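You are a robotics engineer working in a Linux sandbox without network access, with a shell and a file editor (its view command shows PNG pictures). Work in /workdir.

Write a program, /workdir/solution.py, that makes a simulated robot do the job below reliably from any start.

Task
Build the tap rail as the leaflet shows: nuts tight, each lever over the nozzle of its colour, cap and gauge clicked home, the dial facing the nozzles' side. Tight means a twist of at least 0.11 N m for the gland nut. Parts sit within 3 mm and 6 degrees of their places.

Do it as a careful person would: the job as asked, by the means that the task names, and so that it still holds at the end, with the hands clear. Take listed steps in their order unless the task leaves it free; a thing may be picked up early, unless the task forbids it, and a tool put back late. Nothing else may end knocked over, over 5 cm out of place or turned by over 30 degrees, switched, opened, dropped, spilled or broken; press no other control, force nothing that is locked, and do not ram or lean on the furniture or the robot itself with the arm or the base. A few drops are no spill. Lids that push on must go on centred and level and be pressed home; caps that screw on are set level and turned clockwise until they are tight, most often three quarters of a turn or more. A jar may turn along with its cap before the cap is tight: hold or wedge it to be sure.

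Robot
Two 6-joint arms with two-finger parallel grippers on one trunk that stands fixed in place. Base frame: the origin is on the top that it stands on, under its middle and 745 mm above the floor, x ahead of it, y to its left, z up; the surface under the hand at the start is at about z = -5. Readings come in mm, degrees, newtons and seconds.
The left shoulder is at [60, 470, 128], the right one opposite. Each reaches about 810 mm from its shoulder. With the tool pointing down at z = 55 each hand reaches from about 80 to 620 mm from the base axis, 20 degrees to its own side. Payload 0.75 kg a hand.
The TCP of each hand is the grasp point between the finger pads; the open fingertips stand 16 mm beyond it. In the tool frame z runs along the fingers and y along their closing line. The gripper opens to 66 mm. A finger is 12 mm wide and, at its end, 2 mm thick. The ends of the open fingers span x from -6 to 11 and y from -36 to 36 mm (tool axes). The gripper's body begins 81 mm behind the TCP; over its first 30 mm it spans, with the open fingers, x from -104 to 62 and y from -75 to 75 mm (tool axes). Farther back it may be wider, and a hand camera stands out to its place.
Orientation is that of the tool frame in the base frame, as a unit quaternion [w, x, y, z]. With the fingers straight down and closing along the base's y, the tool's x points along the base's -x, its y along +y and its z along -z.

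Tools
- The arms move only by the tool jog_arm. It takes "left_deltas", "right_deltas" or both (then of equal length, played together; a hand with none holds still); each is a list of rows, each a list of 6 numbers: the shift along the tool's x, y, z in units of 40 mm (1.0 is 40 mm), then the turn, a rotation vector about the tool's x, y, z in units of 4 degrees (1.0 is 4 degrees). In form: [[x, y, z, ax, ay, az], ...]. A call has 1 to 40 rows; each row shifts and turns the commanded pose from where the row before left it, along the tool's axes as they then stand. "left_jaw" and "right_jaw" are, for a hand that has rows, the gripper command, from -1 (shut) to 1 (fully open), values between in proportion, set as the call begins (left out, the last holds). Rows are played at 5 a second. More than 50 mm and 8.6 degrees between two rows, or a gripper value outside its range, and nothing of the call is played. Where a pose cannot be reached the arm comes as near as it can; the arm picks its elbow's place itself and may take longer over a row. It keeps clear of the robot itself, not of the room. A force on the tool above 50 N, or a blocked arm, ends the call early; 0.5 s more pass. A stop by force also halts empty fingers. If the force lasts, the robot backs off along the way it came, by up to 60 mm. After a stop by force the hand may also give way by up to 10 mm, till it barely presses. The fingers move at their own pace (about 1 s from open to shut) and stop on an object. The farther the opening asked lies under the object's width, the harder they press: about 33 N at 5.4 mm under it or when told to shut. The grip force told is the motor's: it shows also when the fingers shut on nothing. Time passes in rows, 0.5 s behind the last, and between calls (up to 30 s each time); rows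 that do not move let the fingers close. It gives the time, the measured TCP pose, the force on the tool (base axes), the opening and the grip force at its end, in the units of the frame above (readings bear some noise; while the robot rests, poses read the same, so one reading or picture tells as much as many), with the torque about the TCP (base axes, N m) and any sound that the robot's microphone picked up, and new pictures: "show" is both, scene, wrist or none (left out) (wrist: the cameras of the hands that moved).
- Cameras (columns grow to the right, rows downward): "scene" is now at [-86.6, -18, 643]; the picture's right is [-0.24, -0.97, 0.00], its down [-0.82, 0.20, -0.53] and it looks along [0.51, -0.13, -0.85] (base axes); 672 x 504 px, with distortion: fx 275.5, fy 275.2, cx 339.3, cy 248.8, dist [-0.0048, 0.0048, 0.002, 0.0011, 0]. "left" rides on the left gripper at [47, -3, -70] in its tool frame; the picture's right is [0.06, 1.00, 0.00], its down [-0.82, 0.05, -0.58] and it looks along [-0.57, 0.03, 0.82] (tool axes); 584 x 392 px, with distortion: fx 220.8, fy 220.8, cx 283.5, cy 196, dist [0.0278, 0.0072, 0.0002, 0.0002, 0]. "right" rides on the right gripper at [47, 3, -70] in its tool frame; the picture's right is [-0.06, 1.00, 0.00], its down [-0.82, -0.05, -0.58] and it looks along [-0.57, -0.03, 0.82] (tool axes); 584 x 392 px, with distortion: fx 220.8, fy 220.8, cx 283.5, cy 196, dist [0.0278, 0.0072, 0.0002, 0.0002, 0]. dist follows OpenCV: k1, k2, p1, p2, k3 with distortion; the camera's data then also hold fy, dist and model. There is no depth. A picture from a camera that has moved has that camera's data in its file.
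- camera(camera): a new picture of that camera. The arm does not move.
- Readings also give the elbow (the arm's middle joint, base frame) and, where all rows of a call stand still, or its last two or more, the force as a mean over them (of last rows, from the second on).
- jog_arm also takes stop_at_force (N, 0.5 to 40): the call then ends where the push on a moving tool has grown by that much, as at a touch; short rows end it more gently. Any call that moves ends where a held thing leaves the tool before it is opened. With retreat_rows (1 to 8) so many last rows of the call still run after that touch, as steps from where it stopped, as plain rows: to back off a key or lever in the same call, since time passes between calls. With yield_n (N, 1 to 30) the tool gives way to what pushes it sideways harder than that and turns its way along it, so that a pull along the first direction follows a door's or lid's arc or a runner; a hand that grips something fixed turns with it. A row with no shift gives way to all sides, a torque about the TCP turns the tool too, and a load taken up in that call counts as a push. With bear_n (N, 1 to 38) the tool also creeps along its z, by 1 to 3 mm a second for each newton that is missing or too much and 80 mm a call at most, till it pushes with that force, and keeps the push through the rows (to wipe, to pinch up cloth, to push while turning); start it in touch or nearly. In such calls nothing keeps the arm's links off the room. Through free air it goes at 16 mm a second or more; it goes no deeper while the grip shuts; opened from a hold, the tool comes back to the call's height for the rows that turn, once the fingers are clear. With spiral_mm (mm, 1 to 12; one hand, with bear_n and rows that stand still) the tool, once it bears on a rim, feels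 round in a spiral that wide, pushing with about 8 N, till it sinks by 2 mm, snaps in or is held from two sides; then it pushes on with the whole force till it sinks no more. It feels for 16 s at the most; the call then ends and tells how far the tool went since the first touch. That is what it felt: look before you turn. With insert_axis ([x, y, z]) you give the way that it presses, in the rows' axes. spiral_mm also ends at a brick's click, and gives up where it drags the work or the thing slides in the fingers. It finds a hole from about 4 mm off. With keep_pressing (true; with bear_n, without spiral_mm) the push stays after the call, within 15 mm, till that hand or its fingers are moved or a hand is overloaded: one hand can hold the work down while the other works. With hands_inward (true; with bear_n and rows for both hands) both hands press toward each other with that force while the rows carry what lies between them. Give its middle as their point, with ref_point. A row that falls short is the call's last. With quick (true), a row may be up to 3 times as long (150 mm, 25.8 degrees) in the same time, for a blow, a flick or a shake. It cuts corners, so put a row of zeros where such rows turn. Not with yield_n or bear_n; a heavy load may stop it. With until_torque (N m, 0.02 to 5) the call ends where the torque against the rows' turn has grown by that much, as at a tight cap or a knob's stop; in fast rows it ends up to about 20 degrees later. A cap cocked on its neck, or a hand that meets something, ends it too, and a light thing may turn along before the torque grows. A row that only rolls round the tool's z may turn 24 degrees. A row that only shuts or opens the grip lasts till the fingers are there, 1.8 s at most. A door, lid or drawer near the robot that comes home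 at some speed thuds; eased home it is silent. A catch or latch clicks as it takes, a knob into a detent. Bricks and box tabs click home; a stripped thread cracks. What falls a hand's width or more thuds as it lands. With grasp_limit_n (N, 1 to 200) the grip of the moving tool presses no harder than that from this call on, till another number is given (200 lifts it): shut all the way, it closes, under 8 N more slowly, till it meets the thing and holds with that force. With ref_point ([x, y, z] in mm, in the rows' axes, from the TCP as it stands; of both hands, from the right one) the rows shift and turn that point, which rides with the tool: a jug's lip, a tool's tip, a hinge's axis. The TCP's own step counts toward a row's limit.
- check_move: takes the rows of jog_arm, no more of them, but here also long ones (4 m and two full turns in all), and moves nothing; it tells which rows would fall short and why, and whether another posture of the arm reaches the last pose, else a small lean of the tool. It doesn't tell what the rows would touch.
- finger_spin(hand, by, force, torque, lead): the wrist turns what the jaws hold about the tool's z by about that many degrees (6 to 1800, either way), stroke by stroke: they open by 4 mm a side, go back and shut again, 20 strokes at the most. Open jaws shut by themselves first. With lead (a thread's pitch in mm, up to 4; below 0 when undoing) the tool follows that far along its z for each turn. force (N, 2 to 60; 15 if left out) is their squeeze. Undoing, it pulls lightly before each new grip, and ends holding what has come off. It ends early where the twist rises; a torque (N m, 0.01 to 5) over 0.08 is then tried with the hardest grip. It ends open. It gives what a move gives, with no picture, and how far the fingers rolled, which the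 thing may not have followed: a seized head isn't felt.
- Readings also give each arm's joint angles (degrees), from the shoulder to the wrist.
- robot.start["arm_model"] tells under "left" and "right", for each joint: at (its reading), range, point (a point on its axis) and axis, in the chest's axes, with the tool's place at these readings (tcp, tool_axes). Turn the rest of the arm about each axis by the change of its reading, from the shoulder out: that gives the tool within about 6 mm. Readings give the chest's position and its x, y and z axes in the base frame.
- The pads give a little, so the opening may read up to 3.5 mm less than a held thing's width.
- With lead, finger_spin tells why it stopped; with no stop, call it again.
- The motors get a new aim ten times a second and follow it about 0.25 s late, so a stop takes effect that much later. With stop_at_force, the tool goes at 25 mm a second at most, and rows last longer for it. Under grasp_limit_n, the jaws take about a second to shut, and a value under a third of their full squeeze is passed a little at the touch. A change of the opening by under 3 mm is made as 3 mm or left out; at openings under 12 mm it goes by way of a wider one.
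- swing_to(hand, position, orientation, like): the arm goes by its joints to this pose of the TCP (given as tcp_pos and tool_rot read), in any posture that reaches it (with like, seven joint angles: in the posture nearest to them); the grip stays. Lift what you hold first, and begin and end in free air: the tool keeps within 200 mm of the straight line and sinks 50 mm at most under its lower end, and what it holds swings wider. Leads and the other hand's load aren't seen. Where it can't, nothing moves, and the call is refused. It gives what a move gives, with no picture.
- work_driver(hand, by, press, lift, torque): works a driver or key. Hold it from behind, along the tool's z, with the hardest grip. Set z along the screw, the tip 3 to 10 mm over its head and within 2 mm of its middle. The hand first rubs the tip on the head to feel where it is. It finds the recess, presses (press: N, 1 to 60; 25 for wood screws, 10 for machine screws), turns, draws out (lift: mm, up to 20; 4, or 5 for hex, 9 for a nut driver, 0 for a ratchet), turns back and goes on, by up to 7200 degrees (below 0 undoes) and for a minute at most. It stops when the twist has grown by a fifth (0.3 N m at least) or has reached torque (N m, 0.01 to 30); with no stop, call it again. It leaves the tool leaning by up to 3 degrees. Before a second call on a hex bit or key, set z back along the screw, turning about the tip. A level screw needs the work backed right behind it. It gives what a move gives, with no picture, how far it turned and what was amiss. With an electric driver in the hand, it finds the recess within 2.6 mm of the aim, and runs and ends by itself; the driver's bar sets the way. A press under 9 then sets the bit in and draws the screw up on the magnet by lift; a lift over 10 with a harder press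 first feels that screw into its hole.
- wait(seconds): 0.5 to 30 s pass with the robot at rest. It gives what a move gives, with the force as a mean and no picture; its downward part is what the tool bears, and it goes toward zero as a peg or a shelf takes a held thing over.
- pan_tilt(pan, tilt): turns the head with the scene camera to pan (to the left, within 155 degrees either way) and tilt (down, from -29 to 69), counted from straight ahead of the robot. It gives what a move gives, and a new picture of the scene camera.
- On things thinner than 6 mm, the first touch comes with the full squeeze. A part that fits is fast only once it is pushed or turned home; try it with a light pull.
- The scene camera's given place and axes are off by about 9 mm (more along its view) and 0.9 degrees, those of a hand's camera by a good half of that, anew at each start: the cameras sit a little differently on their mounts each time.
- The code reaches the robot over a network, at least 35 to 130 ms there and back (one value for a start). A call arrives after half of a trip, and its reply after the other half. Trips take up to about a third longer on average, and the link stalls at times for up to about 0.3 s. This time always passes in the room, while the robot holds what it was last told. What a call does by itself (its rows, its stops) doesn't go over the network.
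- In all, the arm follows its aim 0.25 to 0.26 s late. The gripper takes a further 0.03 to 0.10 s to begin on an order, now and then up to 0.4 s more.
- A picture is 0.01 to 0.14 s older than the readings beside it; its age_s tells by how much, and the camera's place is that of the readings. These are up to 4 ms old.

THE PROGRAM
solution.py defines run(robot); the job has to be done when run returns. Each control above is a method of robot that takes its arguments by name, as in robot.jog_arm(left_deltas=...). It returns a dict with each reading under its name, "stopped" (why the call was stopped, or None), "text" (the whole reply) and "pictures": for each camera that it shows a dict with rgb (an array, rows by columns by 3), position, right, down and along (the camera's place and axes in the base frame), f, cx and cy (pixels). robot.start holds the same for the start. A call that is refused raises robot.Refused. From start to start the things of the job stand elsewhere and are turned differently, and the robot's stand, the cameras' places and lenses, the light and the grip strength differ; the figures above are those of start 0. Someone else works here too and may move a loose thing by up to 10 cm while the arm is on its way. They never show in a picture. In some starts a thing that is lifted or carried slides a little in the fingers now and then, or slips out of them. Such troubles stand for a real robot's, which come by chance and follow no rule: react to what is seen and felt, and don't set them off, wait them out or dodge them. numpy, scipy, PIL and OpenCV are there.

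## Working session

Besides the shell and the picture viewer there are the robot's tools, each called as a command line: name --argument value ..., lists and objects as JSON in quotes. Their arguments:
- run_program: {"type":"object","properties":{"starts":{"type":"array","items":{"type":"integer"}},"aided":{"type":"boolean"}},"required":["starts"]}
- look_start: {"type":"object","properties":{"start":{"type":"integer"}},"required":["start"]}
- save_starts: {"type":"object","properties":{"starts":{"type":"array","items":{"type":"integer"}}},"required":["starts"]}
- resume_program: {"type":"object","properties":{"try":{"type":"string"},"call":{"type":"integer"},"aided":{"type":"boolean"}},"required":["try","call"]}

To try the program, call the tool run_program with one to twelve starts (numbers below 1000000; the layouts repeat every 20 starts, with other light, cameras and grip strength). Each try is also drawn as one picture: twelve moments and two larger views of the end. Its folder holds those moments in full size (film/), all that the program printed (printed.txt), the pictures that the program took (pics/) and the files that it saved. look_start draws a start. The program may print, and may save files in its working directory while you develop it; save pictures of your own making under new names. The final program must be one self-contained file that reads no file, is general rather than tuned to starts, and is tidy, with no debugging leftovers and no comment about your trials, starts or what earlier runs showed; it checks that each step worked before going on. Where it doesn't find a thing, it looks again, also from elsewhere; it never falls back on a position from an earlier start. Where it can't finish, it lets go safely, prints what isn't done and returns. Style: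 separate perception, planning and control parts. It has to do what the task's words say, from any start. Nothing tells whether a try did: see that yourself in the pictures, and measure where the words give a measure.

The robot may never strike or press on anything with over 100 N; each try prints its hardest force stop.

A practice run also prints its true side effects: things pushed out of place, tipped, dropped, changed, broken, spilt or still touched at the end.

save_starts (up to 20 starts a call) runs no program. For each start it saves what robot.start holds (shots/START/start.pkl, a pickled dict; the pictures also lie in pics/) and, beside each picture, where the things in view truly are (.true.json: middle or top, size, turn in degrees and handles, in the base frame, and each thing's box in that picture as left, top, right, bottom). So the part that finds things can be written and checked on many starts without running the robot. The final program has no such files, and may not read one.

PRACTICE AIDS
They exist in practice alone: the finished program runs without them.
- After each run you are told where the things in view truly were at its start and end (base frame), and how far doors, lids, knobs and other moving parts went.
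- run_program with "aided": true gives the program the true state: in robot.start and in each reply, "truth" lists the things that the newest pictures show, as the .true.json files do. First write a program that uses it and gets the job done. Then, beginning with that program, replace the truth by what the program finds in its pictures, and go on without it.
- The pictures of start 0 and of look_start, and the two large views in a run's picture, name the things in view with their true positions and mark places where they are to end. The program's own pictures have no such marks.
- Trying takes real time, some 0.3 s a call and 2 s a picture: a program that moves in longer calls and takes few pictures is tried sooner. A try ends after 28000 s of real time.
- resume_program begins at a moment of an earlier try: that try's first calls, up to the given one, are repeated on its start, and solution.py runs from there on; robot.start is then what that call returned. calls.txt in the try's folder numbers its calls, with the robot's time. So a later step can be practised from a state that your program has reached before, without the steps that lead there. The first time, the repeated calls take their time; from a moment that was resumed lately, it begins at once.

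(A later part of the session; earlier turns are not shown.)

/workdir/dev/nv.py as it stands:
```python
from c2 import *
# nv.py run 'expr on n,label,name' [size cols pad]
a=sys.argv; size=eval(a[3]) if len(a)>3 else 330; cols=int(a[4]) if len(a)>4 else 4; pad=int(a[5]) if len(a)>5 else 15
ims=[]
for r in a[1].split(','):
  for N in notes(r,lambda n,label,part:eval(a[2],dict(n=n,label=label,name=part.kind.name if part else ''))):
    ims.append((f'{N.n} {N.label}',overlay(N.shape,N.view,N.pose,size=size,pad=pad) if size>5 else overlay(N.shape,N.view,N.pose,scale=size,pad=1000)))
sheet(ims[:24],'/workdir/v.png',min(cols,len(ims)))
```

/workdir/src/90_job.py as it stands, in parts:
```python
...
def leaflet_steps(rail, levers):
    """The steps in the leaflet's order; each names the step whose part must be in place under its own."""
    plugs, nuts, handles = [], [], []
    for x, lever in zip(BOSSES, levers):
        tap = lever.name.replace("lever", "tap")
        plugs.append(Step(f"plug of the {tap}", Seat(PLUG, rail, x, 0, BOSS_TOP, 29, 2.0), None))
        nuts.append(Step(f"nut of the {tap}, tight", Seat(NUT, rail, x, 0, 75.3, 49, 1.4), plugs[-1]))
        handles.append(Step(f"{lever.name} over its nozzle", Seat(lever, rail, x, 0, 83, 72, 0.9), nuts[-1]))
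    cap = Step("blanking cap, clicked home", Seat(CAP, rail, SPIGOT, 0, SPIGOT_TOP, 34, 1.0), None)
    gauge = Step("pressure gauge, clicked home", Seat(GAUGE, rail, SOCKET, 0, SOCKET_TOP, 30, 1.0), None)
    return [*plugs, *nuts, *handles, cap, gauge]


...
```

```bash
cd /workdir/dev; ./S 36 121 696 975 "END\| low \| base \|SETBACK\|in hand\|identify" | sed 's/pressure gauge//' | cut -c1-140 | head -60; ./S 36 121 698 716 "END" | cut -c1-100; python nv.py 36_121,36_124 '(n in (669,689,691,699,705,728) or n in (589,593,594)) and (name=="pressure gauge" or label=="base" and n in (699,705))' 400 4 25; sed -n '/def gauge_shape/,$p' ../src/25_models.py
```

```text
704 hop 0 12.39
714 hop 1 12.06
721 hop 2 12.75
727 hop 3 12.53
733 hop 4 12.30
742 hop 5 11.19
752 hop 6 12.49
761 hop 7 12.86
770 hop 8 12.00
779 hop 9 12.40
786 hop 10 12.61
795 hop 11 12.18
804 hop 12 13.20
810 hop 13 12.81
819 hop 14 11.94
826 hop 15 13.54
826 , clicked home: the pressure gauge doesn't go into its seat
837 locate  q 0.50 116 [-1.5 -0.6 -1.5 3.6 4.7 -0.4] yaw-20 tilt6 T[6.2 -2.4 6.3] yaw-19 tilt1
837 MOVE  [118.2 -110.8 42.3] right hold (0 0 60) tilts 21 15 open 38 to [381.6 -86.3 25.1] seat cost 3.25 cpu 195
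838 locate  q 0.70 114 [-0.5 -5.8 2.0 -1.4 0.7 1.4] yaw-18 tilt6 T[5.2 2.4 4.3] yaw-19 tilt0
839 locate  q 0.72 137 [0.3 -0.7 2.0 -0.4 -0.2 -0.0] yaw-18 tilt6 T[5.1 2.8 2.3] yaw-19 tilt0
842 reached err [0.4 -0.3 0.3 -0.3 0.1 0.3] F [0.0 1.6 2.0] T 0.06 w 37.80 roll -105
855 hop 0 14.87
863 hop 1 0.64
866 inspect  q 0.10 -54 [3.1 -2.5 0.8 -0.3 -2.0 -7.3] yaw-26 tilt2 T[80.5 -16.5 -53.1] yaw37 tilt90
867 inspect  q 0.02 -224 [2.3 -3.2 0.8 1.0 -2.6 2.9] yaw-16 tilt3 T[82.1 -13.1 -53.0] yaw37 tilt90
868 inspect  q -0.06 -484 [3.1 -3.1 1.8 2.1 -2.2 3.2] yaw-16 tilt3 T[79.7 -12.4 -54.0] yaw37 tilt90
868 sits  [-3.9 1.3 0.0 -0.1 -0.2 -0.0]
868 , clicked home: the pressure gauge is not in its seat
874 found  q 0.50 181 [479.2 -132.2 5.1] yaw-144 tilt88 T[3.1 0.2 4.7] yaw37 tilt90
874 MOVE  [450.8 -92.7 8.2] right hold (0 0 51.50) tilts 8 5 open 64.50 to [160.2 69.5 6.3] table cost 11.60 cpu 211
875 locate  q 0.58 138 [0.8 0.6 -1.2 -0.4 1.5 0.8] yaw-144 tilt87 T[2.7 -0.1 5.5] yaw37 tilt90
876 locate  q 0.47 99 [0.1 -0.1 1.1 -2.2 0.2 0.2] yaw-143 tilt89 T[2.7 0.1 5.5] yaw37 tilt90
882 reached err [-0.1 0.0 -2.8 -0.2 0.0 -0.1] F [2.6 1.7 0.9] T 0.00 w 65.90 roll -86
893 locate  q 0.45 76 [-0.8 0.2 -0.8 0.1 0.2 0.5] yaw-119 tilt90 T[2.9 -0.5 5.8] yaw61 tilt90
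893 MOVE  [116.9 93.7 6.7] left hold (0 0 51.50) tilts 45 45 open 64.50 to [382.1 -86.4 25.1] seat cost 8.59 cpu 213
896 locate  q 0.48 93 [-2.3 -1.7 1.3 0.3 0.3 -0.2] yaw-120 tilt89 T[5.1 1.1 4.2] yaw61 tilt90
897 locate  q 0.42 57 [-1.1 -0.8 0.6 -0.8 -0.9 1.5] yaw-118 tilt91 T[6.7 2.8 4.4] yaw61 tilt90
897 , clicked home: the pressure gauge is no longer where it was
906 found  q 0.52 218 [159.8 69.5 6.4] yaw-119 tilt89 T[2.6 -0.2 4.0] yaw61 tilt90
906 MOVE  [117.3 93.4 8.7] left hold (0 0 51.50) tilts 44 45 open 64.50 to [382.1 -86.4 25.1] seat cost 11.11 cpu 220
907 locate  q 0.53 110 [-2.3 -1.1 0.6 0.3 -1.7 -0.7] yaw-120 tilt90 T[4.6 0.5 4.3] yaw61 tilt90
908 locate  q 0.38 38 [-2.5 -1.2 4.0 -0.5 -0.4 0.4] yaw-120 tilt90 T[7.2 1.9 0.7] yaw61 tilt90
908 , clicked home: the pressure gauge is no longer where it was
917 found  q 0.51 215 [159.7 69.6 5.9] yaw-119 tilt88 T[2.6 -0.3 4.1] yaw61 tilt90
917 MOVE  [117.2 93.5 8.7] left hold (0 0 51.50) tilts 43 45 open 64.50 to [382.1 -86.4 25.1] seat cost 11.88 cpu 227
919 locate  q 0.48 75 [-2.9 3.1 -1.9 3.9 0.2 -0.5] yaw-120 tilt86 T[5.4 -3.6 4.6] yaw61 tilt90
920 locate  q 0.52 81 [3.6 -4.6 0.5 -4.2 -2.2 -1.1] yaw-121 tilt90 T[1.4 0.2 6.8] yaw61 tilt90
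926 reached err [1.5 0.5 -0.4 0.8 0.1 0.5] F [-1.4 4.6 5.9] T 0.09 w 63.70 roll -127
938 hop 0 -0.63
941 inspect  q 0.51 82 [-1.2 -1.0 -0.4 -1.0 -0.1 -1.3] yaw-20 tilt1 T[3.8 -0.8 7.3] yaw161 tilt0
944 inspect  q 0.47 155 [0.3 1.1 2.5 0.4 -0.7 1.8] yaw-19 tilt1 T[3.0 0.2 4.7] yaw161 tilt0
945 inspect  q 0.47 241 [-0.2 0.7 -0.6 0.6 0.3 0.1] yaw-19 tilt0 T[3.2 -0.1 5.3] yaw161 tilt0
945 sits  [-0.6 0.9 -0.6 0.0 -0.2 0.5]
946 locate  q 0.54 88 [0.2 -0.9 0.4 -0.8 0.2 -0.5] yaw-19 tilt1 T[3.6 -0.6 4.9] yaw161 tilt0
947 locate  q 0.39 38 [0.2 -1.1 0.7 0.3 0.3 2.7] yaw-16 tilt0 T[3.4 0.4 4.6] yaw161 tilt0
950 reached err [0.2 0.1 0.4 0.2 -0.1 -0.0] F [0.8 1.7 2.6] T 0.00 w 65.90 roll 159
954 press 4 err [-0.0 -0.0 -0.1 -0.0 -0.0 -0.0] F [2.0 2.1 8.5] T 0.01 w 48.60 roll 159
955 press 8 err [0.1 0.2 -0.2 0.1 0.1 0.0] F [3.4 3.5 15.8] T -0.02 w 48.60 roll 159
956 press 12 err [0.1 0.2 -0.3 0.1 0.1 0.0] F [2.4 3.8 17.2] T 0.03 w 48.60 roll 159
698 in hand pressure gauge q 0.48 113 [0.6 0.1 0.1 0.1 1.0 -0.2] yaw-18 tilt1 T[2.9 -3.2 6.6] yaw-19
698 base s 0.61 1344 [0.1 -1.3 0.5 -0.3 0.1 0.1]
699 in hand pressure gauge q 0.48 110 [-0.1 0.3 0.0 -0.3 -0.1 0.1] yaw-19 tilt1 T[2.9 -3.2 5.8] yaw-
699 base s 0.63 1352 [-0.1 0.1 0.4 -0.4 0.1 -0.0]
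700    low 20 [-0.0 0.3 18.5] Fz 3
701    low 17 [-0.5 0.0 16.2] Fz 2
702    low 14 [1.6 -0.4 13.0] Fz 2
703    low 11 [1.2 0.3 12.5] Fz 6
704    low 8 [1.3 1.0 12.4] Fz 10
704 hop 0 12.39
705 in hand pressure gauge q 0.50 124 [0.0 0.6 0.1 -0.7 0.1 0.2] yaw-20 tilt1 T[3.1 -3.1 6.3] yaw-20
705 base s 0.61 1374 [-0.0 0.3 0.6 -0.4 0.1 -0.1]
706    low 15 [-0.3 0.9 16.4] Fz -1
707    low 15 [-0.3 0.9 16.4] Fz -1
708    low 15 [0.1 -0.5 16.0] Fz -3
709    low 15 [-0.4 -0.9 15.9] Fz -2
710    low 15 [-0.5 0.6 16.4] Fz -1
711    low 12 [1.1 0.8 14.4] Fz 1
712    low 9 [0.7 0.2 12.3] Fz 6
713    low 6 [0.7 0.3 12.3] Fz 9
714    low 3 [1.5 2.0 12.1] Fz 14
714 hop 1 12.06
715 in hand pressure gauge q 0.49 117 [1.4 0.4 -0.5 -0.3 2.0 0.4] yaw-19 tilt3 T[3.1 -3.2 6.3] yaw-2
715 base s 0.60 1355 [-0.1 -0.3 0.3 -0.4 0.3 0.1]
716    low 16 [0.0 0.4 17.4] Fz -1
def gauge_shape():
    """The gauge, with z from the tip of its stem upward and its dial toward -y."""
    s, body = Shape(), shift(0, 0, 51.5) @ turn(X, -90)
    s.cone(24, -6.3, 24, 10.4, 6, body)
    s.cone(25, -11.2, 25, -6.3, 2, body)
    for radius, z, count in (22.8, -11.2, 36), (25, -11.2, 44), (25, -6.3, 44), (24, 10.4, 44):
        s.ring(radius, z, count, 0, body)
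    s.cone(6.05, 0, 6.05, 15.9, 6)
    s.cone(9.1, 15.9, 9.1, 24, 4)
    s.cone(5, 24, 5, 28)
    for radius, z, count in (6.05, 0, 12), (9.1, 15.9, 16), (9.1, 24, 16):
        s.ring(radius, z, count)
    return s
```

View /workdir/v.png

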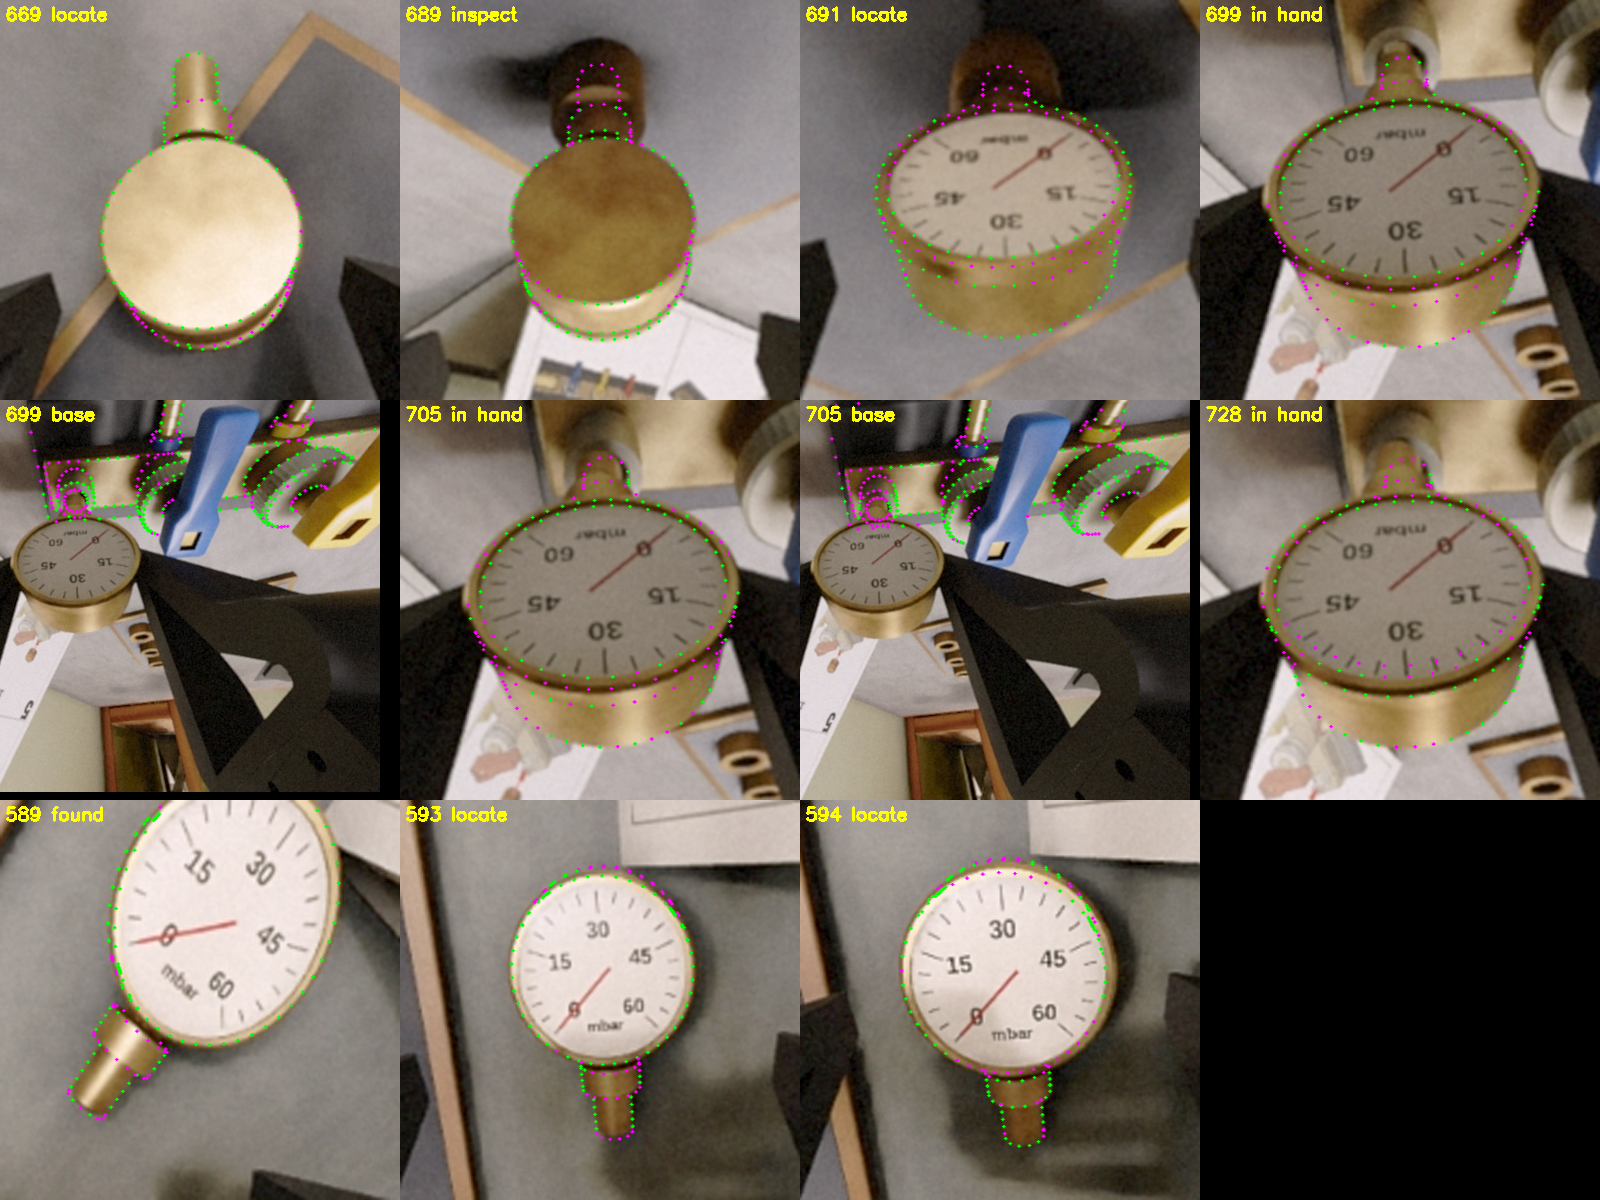

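```bash
cd /workdir && wc -l src/*.py && cat src/00_head.py src/10_geometry.py src/20_shape.py
```

```text
    10 src/00_head.py
    82 src/10_geometry.py
   133 src/20_shape.py
   163 src/25_models.py
   115 src/27_kinds.py
   103 src/30_linkage.py
   263 src/40_view.py
   110 src/45_survey.py
   133 src/50_bench.py
   236 src/55_parts.py
    87 src/60_paths.py
   194 src/65_grips.py
   196 src/70_arm.py
   261 src/80_crew.py
   333 src/85_hands.py
   200 src/90_job.py
  2619 total
import collections
import contextlib
import copy
import itertools
import math

import cv2
import numpy as np
from scipy.spatial import cKDTree
from scipy.spatial.transform import Rotation
# ----------------------------------------------------------------------------
# Geometry. Lengths are in mm, angles in degrees, poses are 4 x 4 matrices.
# ----------------------------------------------------------------------------

X, Y, Z = np.eye(3)


def unit(v):
    v = np.asarray(v, float)
    return v / np.maximum(np.linalg.norm(v, axis=-1, keepdims=True), 1e-12)


def rotation(vector):
    """Rotation matrix of a rotation vector in degrees."""
    return cv2.Rodrigues(np.radians(np.asarray(vector, float)))[0]


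def rotation_vector(matrix):
    return Rotation.from_matrix(matrix[:3, :3]).as_rotvec(degrees=True)


def pose(position=(0, 0, 0), matrix=None):
    result = np.eye(4)
    result[:3, 3] = position
    if matrix is not None:
        result[:3, :3] = matrix
    return result


def shift(x, y, z):
    return pose((x, y, z))


def turn(axis, angle):
    return pose(matrix=rotation(np.asarray(axis, float) * angle))


def inverse(p):
    return np.linalg.inv(p)


def apply(p, points):
    return np.asarray(points, float) @ p[:3, :3].T + p[:3, 3]


def nudge(p, step):
    """The pose shifted by step[:3] and turned about its own origin by step[3:]."""
    return pose(p[:3, 3] + step[:3], rotation(step[3:]) @ p[:3, :3])


def difference(p, reference):
    """The step that nudges reference onto p."""
    return np.r_[p[:3, 3] - reference[:3, 3], rotation_vector(p[:3, :3] @ reference[:3, :3].T)]


def angle_between(a, b):
    return math.degrees(math.acos(float(np.clip(unit(a) @ unit(b), -1, 1))))


def alignment(a, b):
    """The smallest rotation that takes direction a to direction b."""
    axis = np.cross(a, b)
    if np.linalg.norm(axis) < 1e-9:
        axis = np.cross(a, X if abs(unit(a)[0]) < 0.9 else Y)
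    return rotation(unit(axis) * angle_between(a, b))


def heading(direction):
    return math.degrees(math.atan2(direction[1], direction[0]))


def wrap(angle, period=360.0):
    return (angle + period / 2) % period - period / 2


def distance(a, b):
    return float(np.linalg.norm(np.asarray(a, float) - np.asarray(b, float)))


def level(p, z=0.0):
    """The upright pose at height z with the same place and heading."""
    return pose((*p[:2, 3], z), rotation(Z * heading(p[:3, 0])))


class Shape:
    """A rigid thing made of frusta and boxes, with the edges that a camera sees of it.

    An edge is a row of points, each with its step along the edge and a polarity:
    1 where the left of the edge, seen from outside, is the darker side, 0 where
    that isn't known.
    """

    BATCH = 1500

    def __init__(self):
        self.points, self.steps = np.zeros((0, 3)), np.zeros((0, 3))
        self.polarity = np.zeros(0)
        self.cone_frames, self.cones = np.zeros((0, 4, 4)), np.zeros((0, 5))
        self.box_frames, self.boxes = np.zeros((0, 4, 4)), np.zeros((0, 3))

    def edge(self, points, steps, polarity=0):
        self.points = np.vstack([self.points, points])
        self.steps = np.vstack([self.steps, steps])
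        self.polarity = np.r_[self.polarity, np.broadcast_to(polarity, len(points))]

    def line(self, a, b, count, polarity=0):
        a, step = np.array(a, float), np.subtract(b, a) / count
        self.edge(a + np.outer(np.arange(count) + 0.5, step), np.tile(step, (count, 1)), polarity)

    def loop(self, corners, counts, polarity=0):
        for a, b, count in zip(corners, np.roll(corners, -1, axis=0), itertools.cycle(counts)):
            if count:
                self.line(a, b, count, polarity)

    def rectangle(self, low, high, z, counts, polarity=0):
        (x0, y0), (x1, y1) = low, high
        self.loop([(x0, y0, z), (x1, y0, z), (x1, y1, z), (x0, y1, z)], counts, polarity)

    def ring(self, radius, z, count, polarity=0, frame=np.eye(4)):
        t = (np.arange(count) + 0.5) * 2 * np.pi / count
        points = np.c_[radius * np.cos(t), radius * np.sin(t), np.full(count, z)]
        steps = np.c_[-np.sin(t), np.cos(t), 0 * t] * 2 * np.pi * radius / count
        self.edge(apply(frame, points), steps @ frame[:3, :3].T, polarity)

    def cone(self, r0, z0, r1, z1, count=0, frame=np.eye(4)):
        """A frustum about the frame's z, with count points on each side of its silhouette."""
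        self.cone_frames = np.vstack([self.cone_frames, [frame]])
        self.cones = np.vstack([self.cones, [r0, z0, r1, z1, count]])

    def box(self, low, high, frame=np.eye(4)):
        middle = frame @ pose(np.add(low, high) / 2)
        self.box_frames = np.vstack([self.box_frames, [middle]])
        self.boxes = np.vstack([self.boxes, np.subtract(high, low) / 2])

    def add(self, other, frame=np.eye(4), edges=True):
        if edges:
            self.edge(apply(frame, other.points), other.steps @ frame[:3, :3].T, other.polarity)
        self.cone_frames = np.vstack([self.cone_frames, frame @ other.cone_frames])
        self.cones = np.vstack([self.cones, other.cones * [1, 1, 1, 1, edges]])
        self.box_frames = np.vstack([self.box_frames, frame @ other.box_frames])
        self.boxes = np.vstack([self.boxes, other.boxes])
        return self

    def near(self, point, reach):
        """The solids and edges that come within reach of a point."""
        close, result = np.linalg.norm(self.points - point, axis=1) < reach, Shape()
        result.edge(self.points[close], self.steps[close], self.polarity[close])
        close = self._distances(point)[:, 0] < reach
        boxes, cones = close[:len(self.boxes)], close[len(self.boxes):]
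        result.box_frames, result.boxes = self.box_frames[boxes], self.boxes[boxes]
        result.cone_frames, result.cones = self.cone_frames[cones], self.cones[cones]
        return result

    def outline(self, eye):
        """Points, steps and polarities of all edges and silhouettes, hidden or not."""
        points, steps = [self.points], [self.steps]
        for frame, (r0, z0, r1, z1, count) in zip(self.cone_frames, self.cones):
            if not count:
                continue
            e = (eye - frame[:3, 3]) @ frame[:3, :3]
            at_eye = r0 + (r1 - r0) * (e[2] - z0) / (z1 - z0)
            spread = math.acos(max(-1, min(1, at_eye / max(math.hypot(e[0], e[1]), 1e-6))))
            for angle in math.atan2(e[1], e[0]) + np.array([spread, -spread]):
                out = np.array([math.cos(angle), math.sin(angle), 0])
                step = ((r1 - r0) * out + (z1 - z0) * Z) / count
                row = r0 * out + z0 * Z + np.outer(np.arange(count) + 0.5, step)
                points.append(apply(frame, row))
                steps.append(np.tile(frame[:3, :3] @ step, (int(count), 1)))
        points = np.vstack(points)
        polarity = np.r_[self.polarity, np.zeros(len(points) - len(self.polarity))]
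        return points, np.vstack(steps), polarity

    @staticmethod
    def _local(frames, points):
        """The points' x, y and z in each of the frames."""
        axes = frames[:, :3, :3].transpose(2, 0, 1)
        return axes @ np.reshape(points, (-1, 3)).T - (axes * frames[:, :3, 3]).sum(2, keepdims=True)

    def hides(self, points, eye, skin=0.25):
        """Which points the solids, less their skin, hide from the eye."""
        if len(points) > self.BATCH:
            return np.concatenate([self.hides(half, eye, skin) for half in np.array_split(points, 2)])
        p = self._local(self.box_frames, np.vstack([points, eye]))
        p, d = p[..., :-1], p[..., -1:] - p[..., :-1] + 1e-9
        half = self.boxes.T[..., None] - skin
        a, b = (-half - p) / d, (half - p) / d
        hidden = (np.minimum(a, b).max(0, initial=0) < np.maximum(a, b).min(0, initial=1)).any(0)

        p = self._local(self.cone_frames, np.vstack([points, eye]))
        p, d = p[..., :-1], p[..., -1:] - p[..., :-1] + 1e-9
        r0, z0, r1, z1 = self.cones.T[:4, :, None]
        a, b = (z0 + skin - p[2]) / d[2], (z1 - skin - p[2]) / d[2]
        enter, leave = np.maximum(np.minimum(a, b), 0), np.minimum(np.maximum(a, b), 1)
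        slope = (r1 - r0) / (z1 - z0)
        radius, growth = r0 - skin + slope * (p[2] - z0), slope * d[2]
        a = d[0] ** 2 + d[1] ** 2 - growth ** 2 + 1e-9
        b = p[0] * d[0] + p[1] * d[1] - radius * growth
        c = p[0] ** 2 + p[1] ** 2 - radius ** 2
        t = np.array([enter, np.minimum(np.maximum(-b / a, enter), leave), leave])
        return hidden | (((a * t + 2 * b) * t + c < 0).any(0) & (enter < leave) & (z1 - z0 > 2 * skin)).any(0)

    def _distances(self, points):
        q = np.abs(self._local(self.box_frames, points)) - self.boxes.T[..., None]
        boxes = np.sqrt((np.maximum(q, 0) ** 2).sum(0)) + np.minimum(q.max(0), 0)
        x, y, z = self._local(self.cone_frames, points)
        r0, z0, r1, z1 = self.cones.T[:4, :, None]
        radius = r0 + (r1 - r0) * ((z - z0) / (z1 - z0)).clip(0, 1)
        q = np.array([np.maximum(z0 - z, z - z1), np.sqrt(x * x + y * y) - radius])
        return np.vstack([boxes, np.sqrt((np.maximum(q, 0) ** 2).sum(0)) + np.minimum(q.max(0), 0)])

    def clearance(self, points):
        """Distance of each point from the nearest solid, below zero inside it."""
        if len(points) > self.BATCH:
            return np.concatenate([self.clearance(half) for half in np.array_split(points, 2)])
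        return self._distances(points).min(0, initial=1e3)
```

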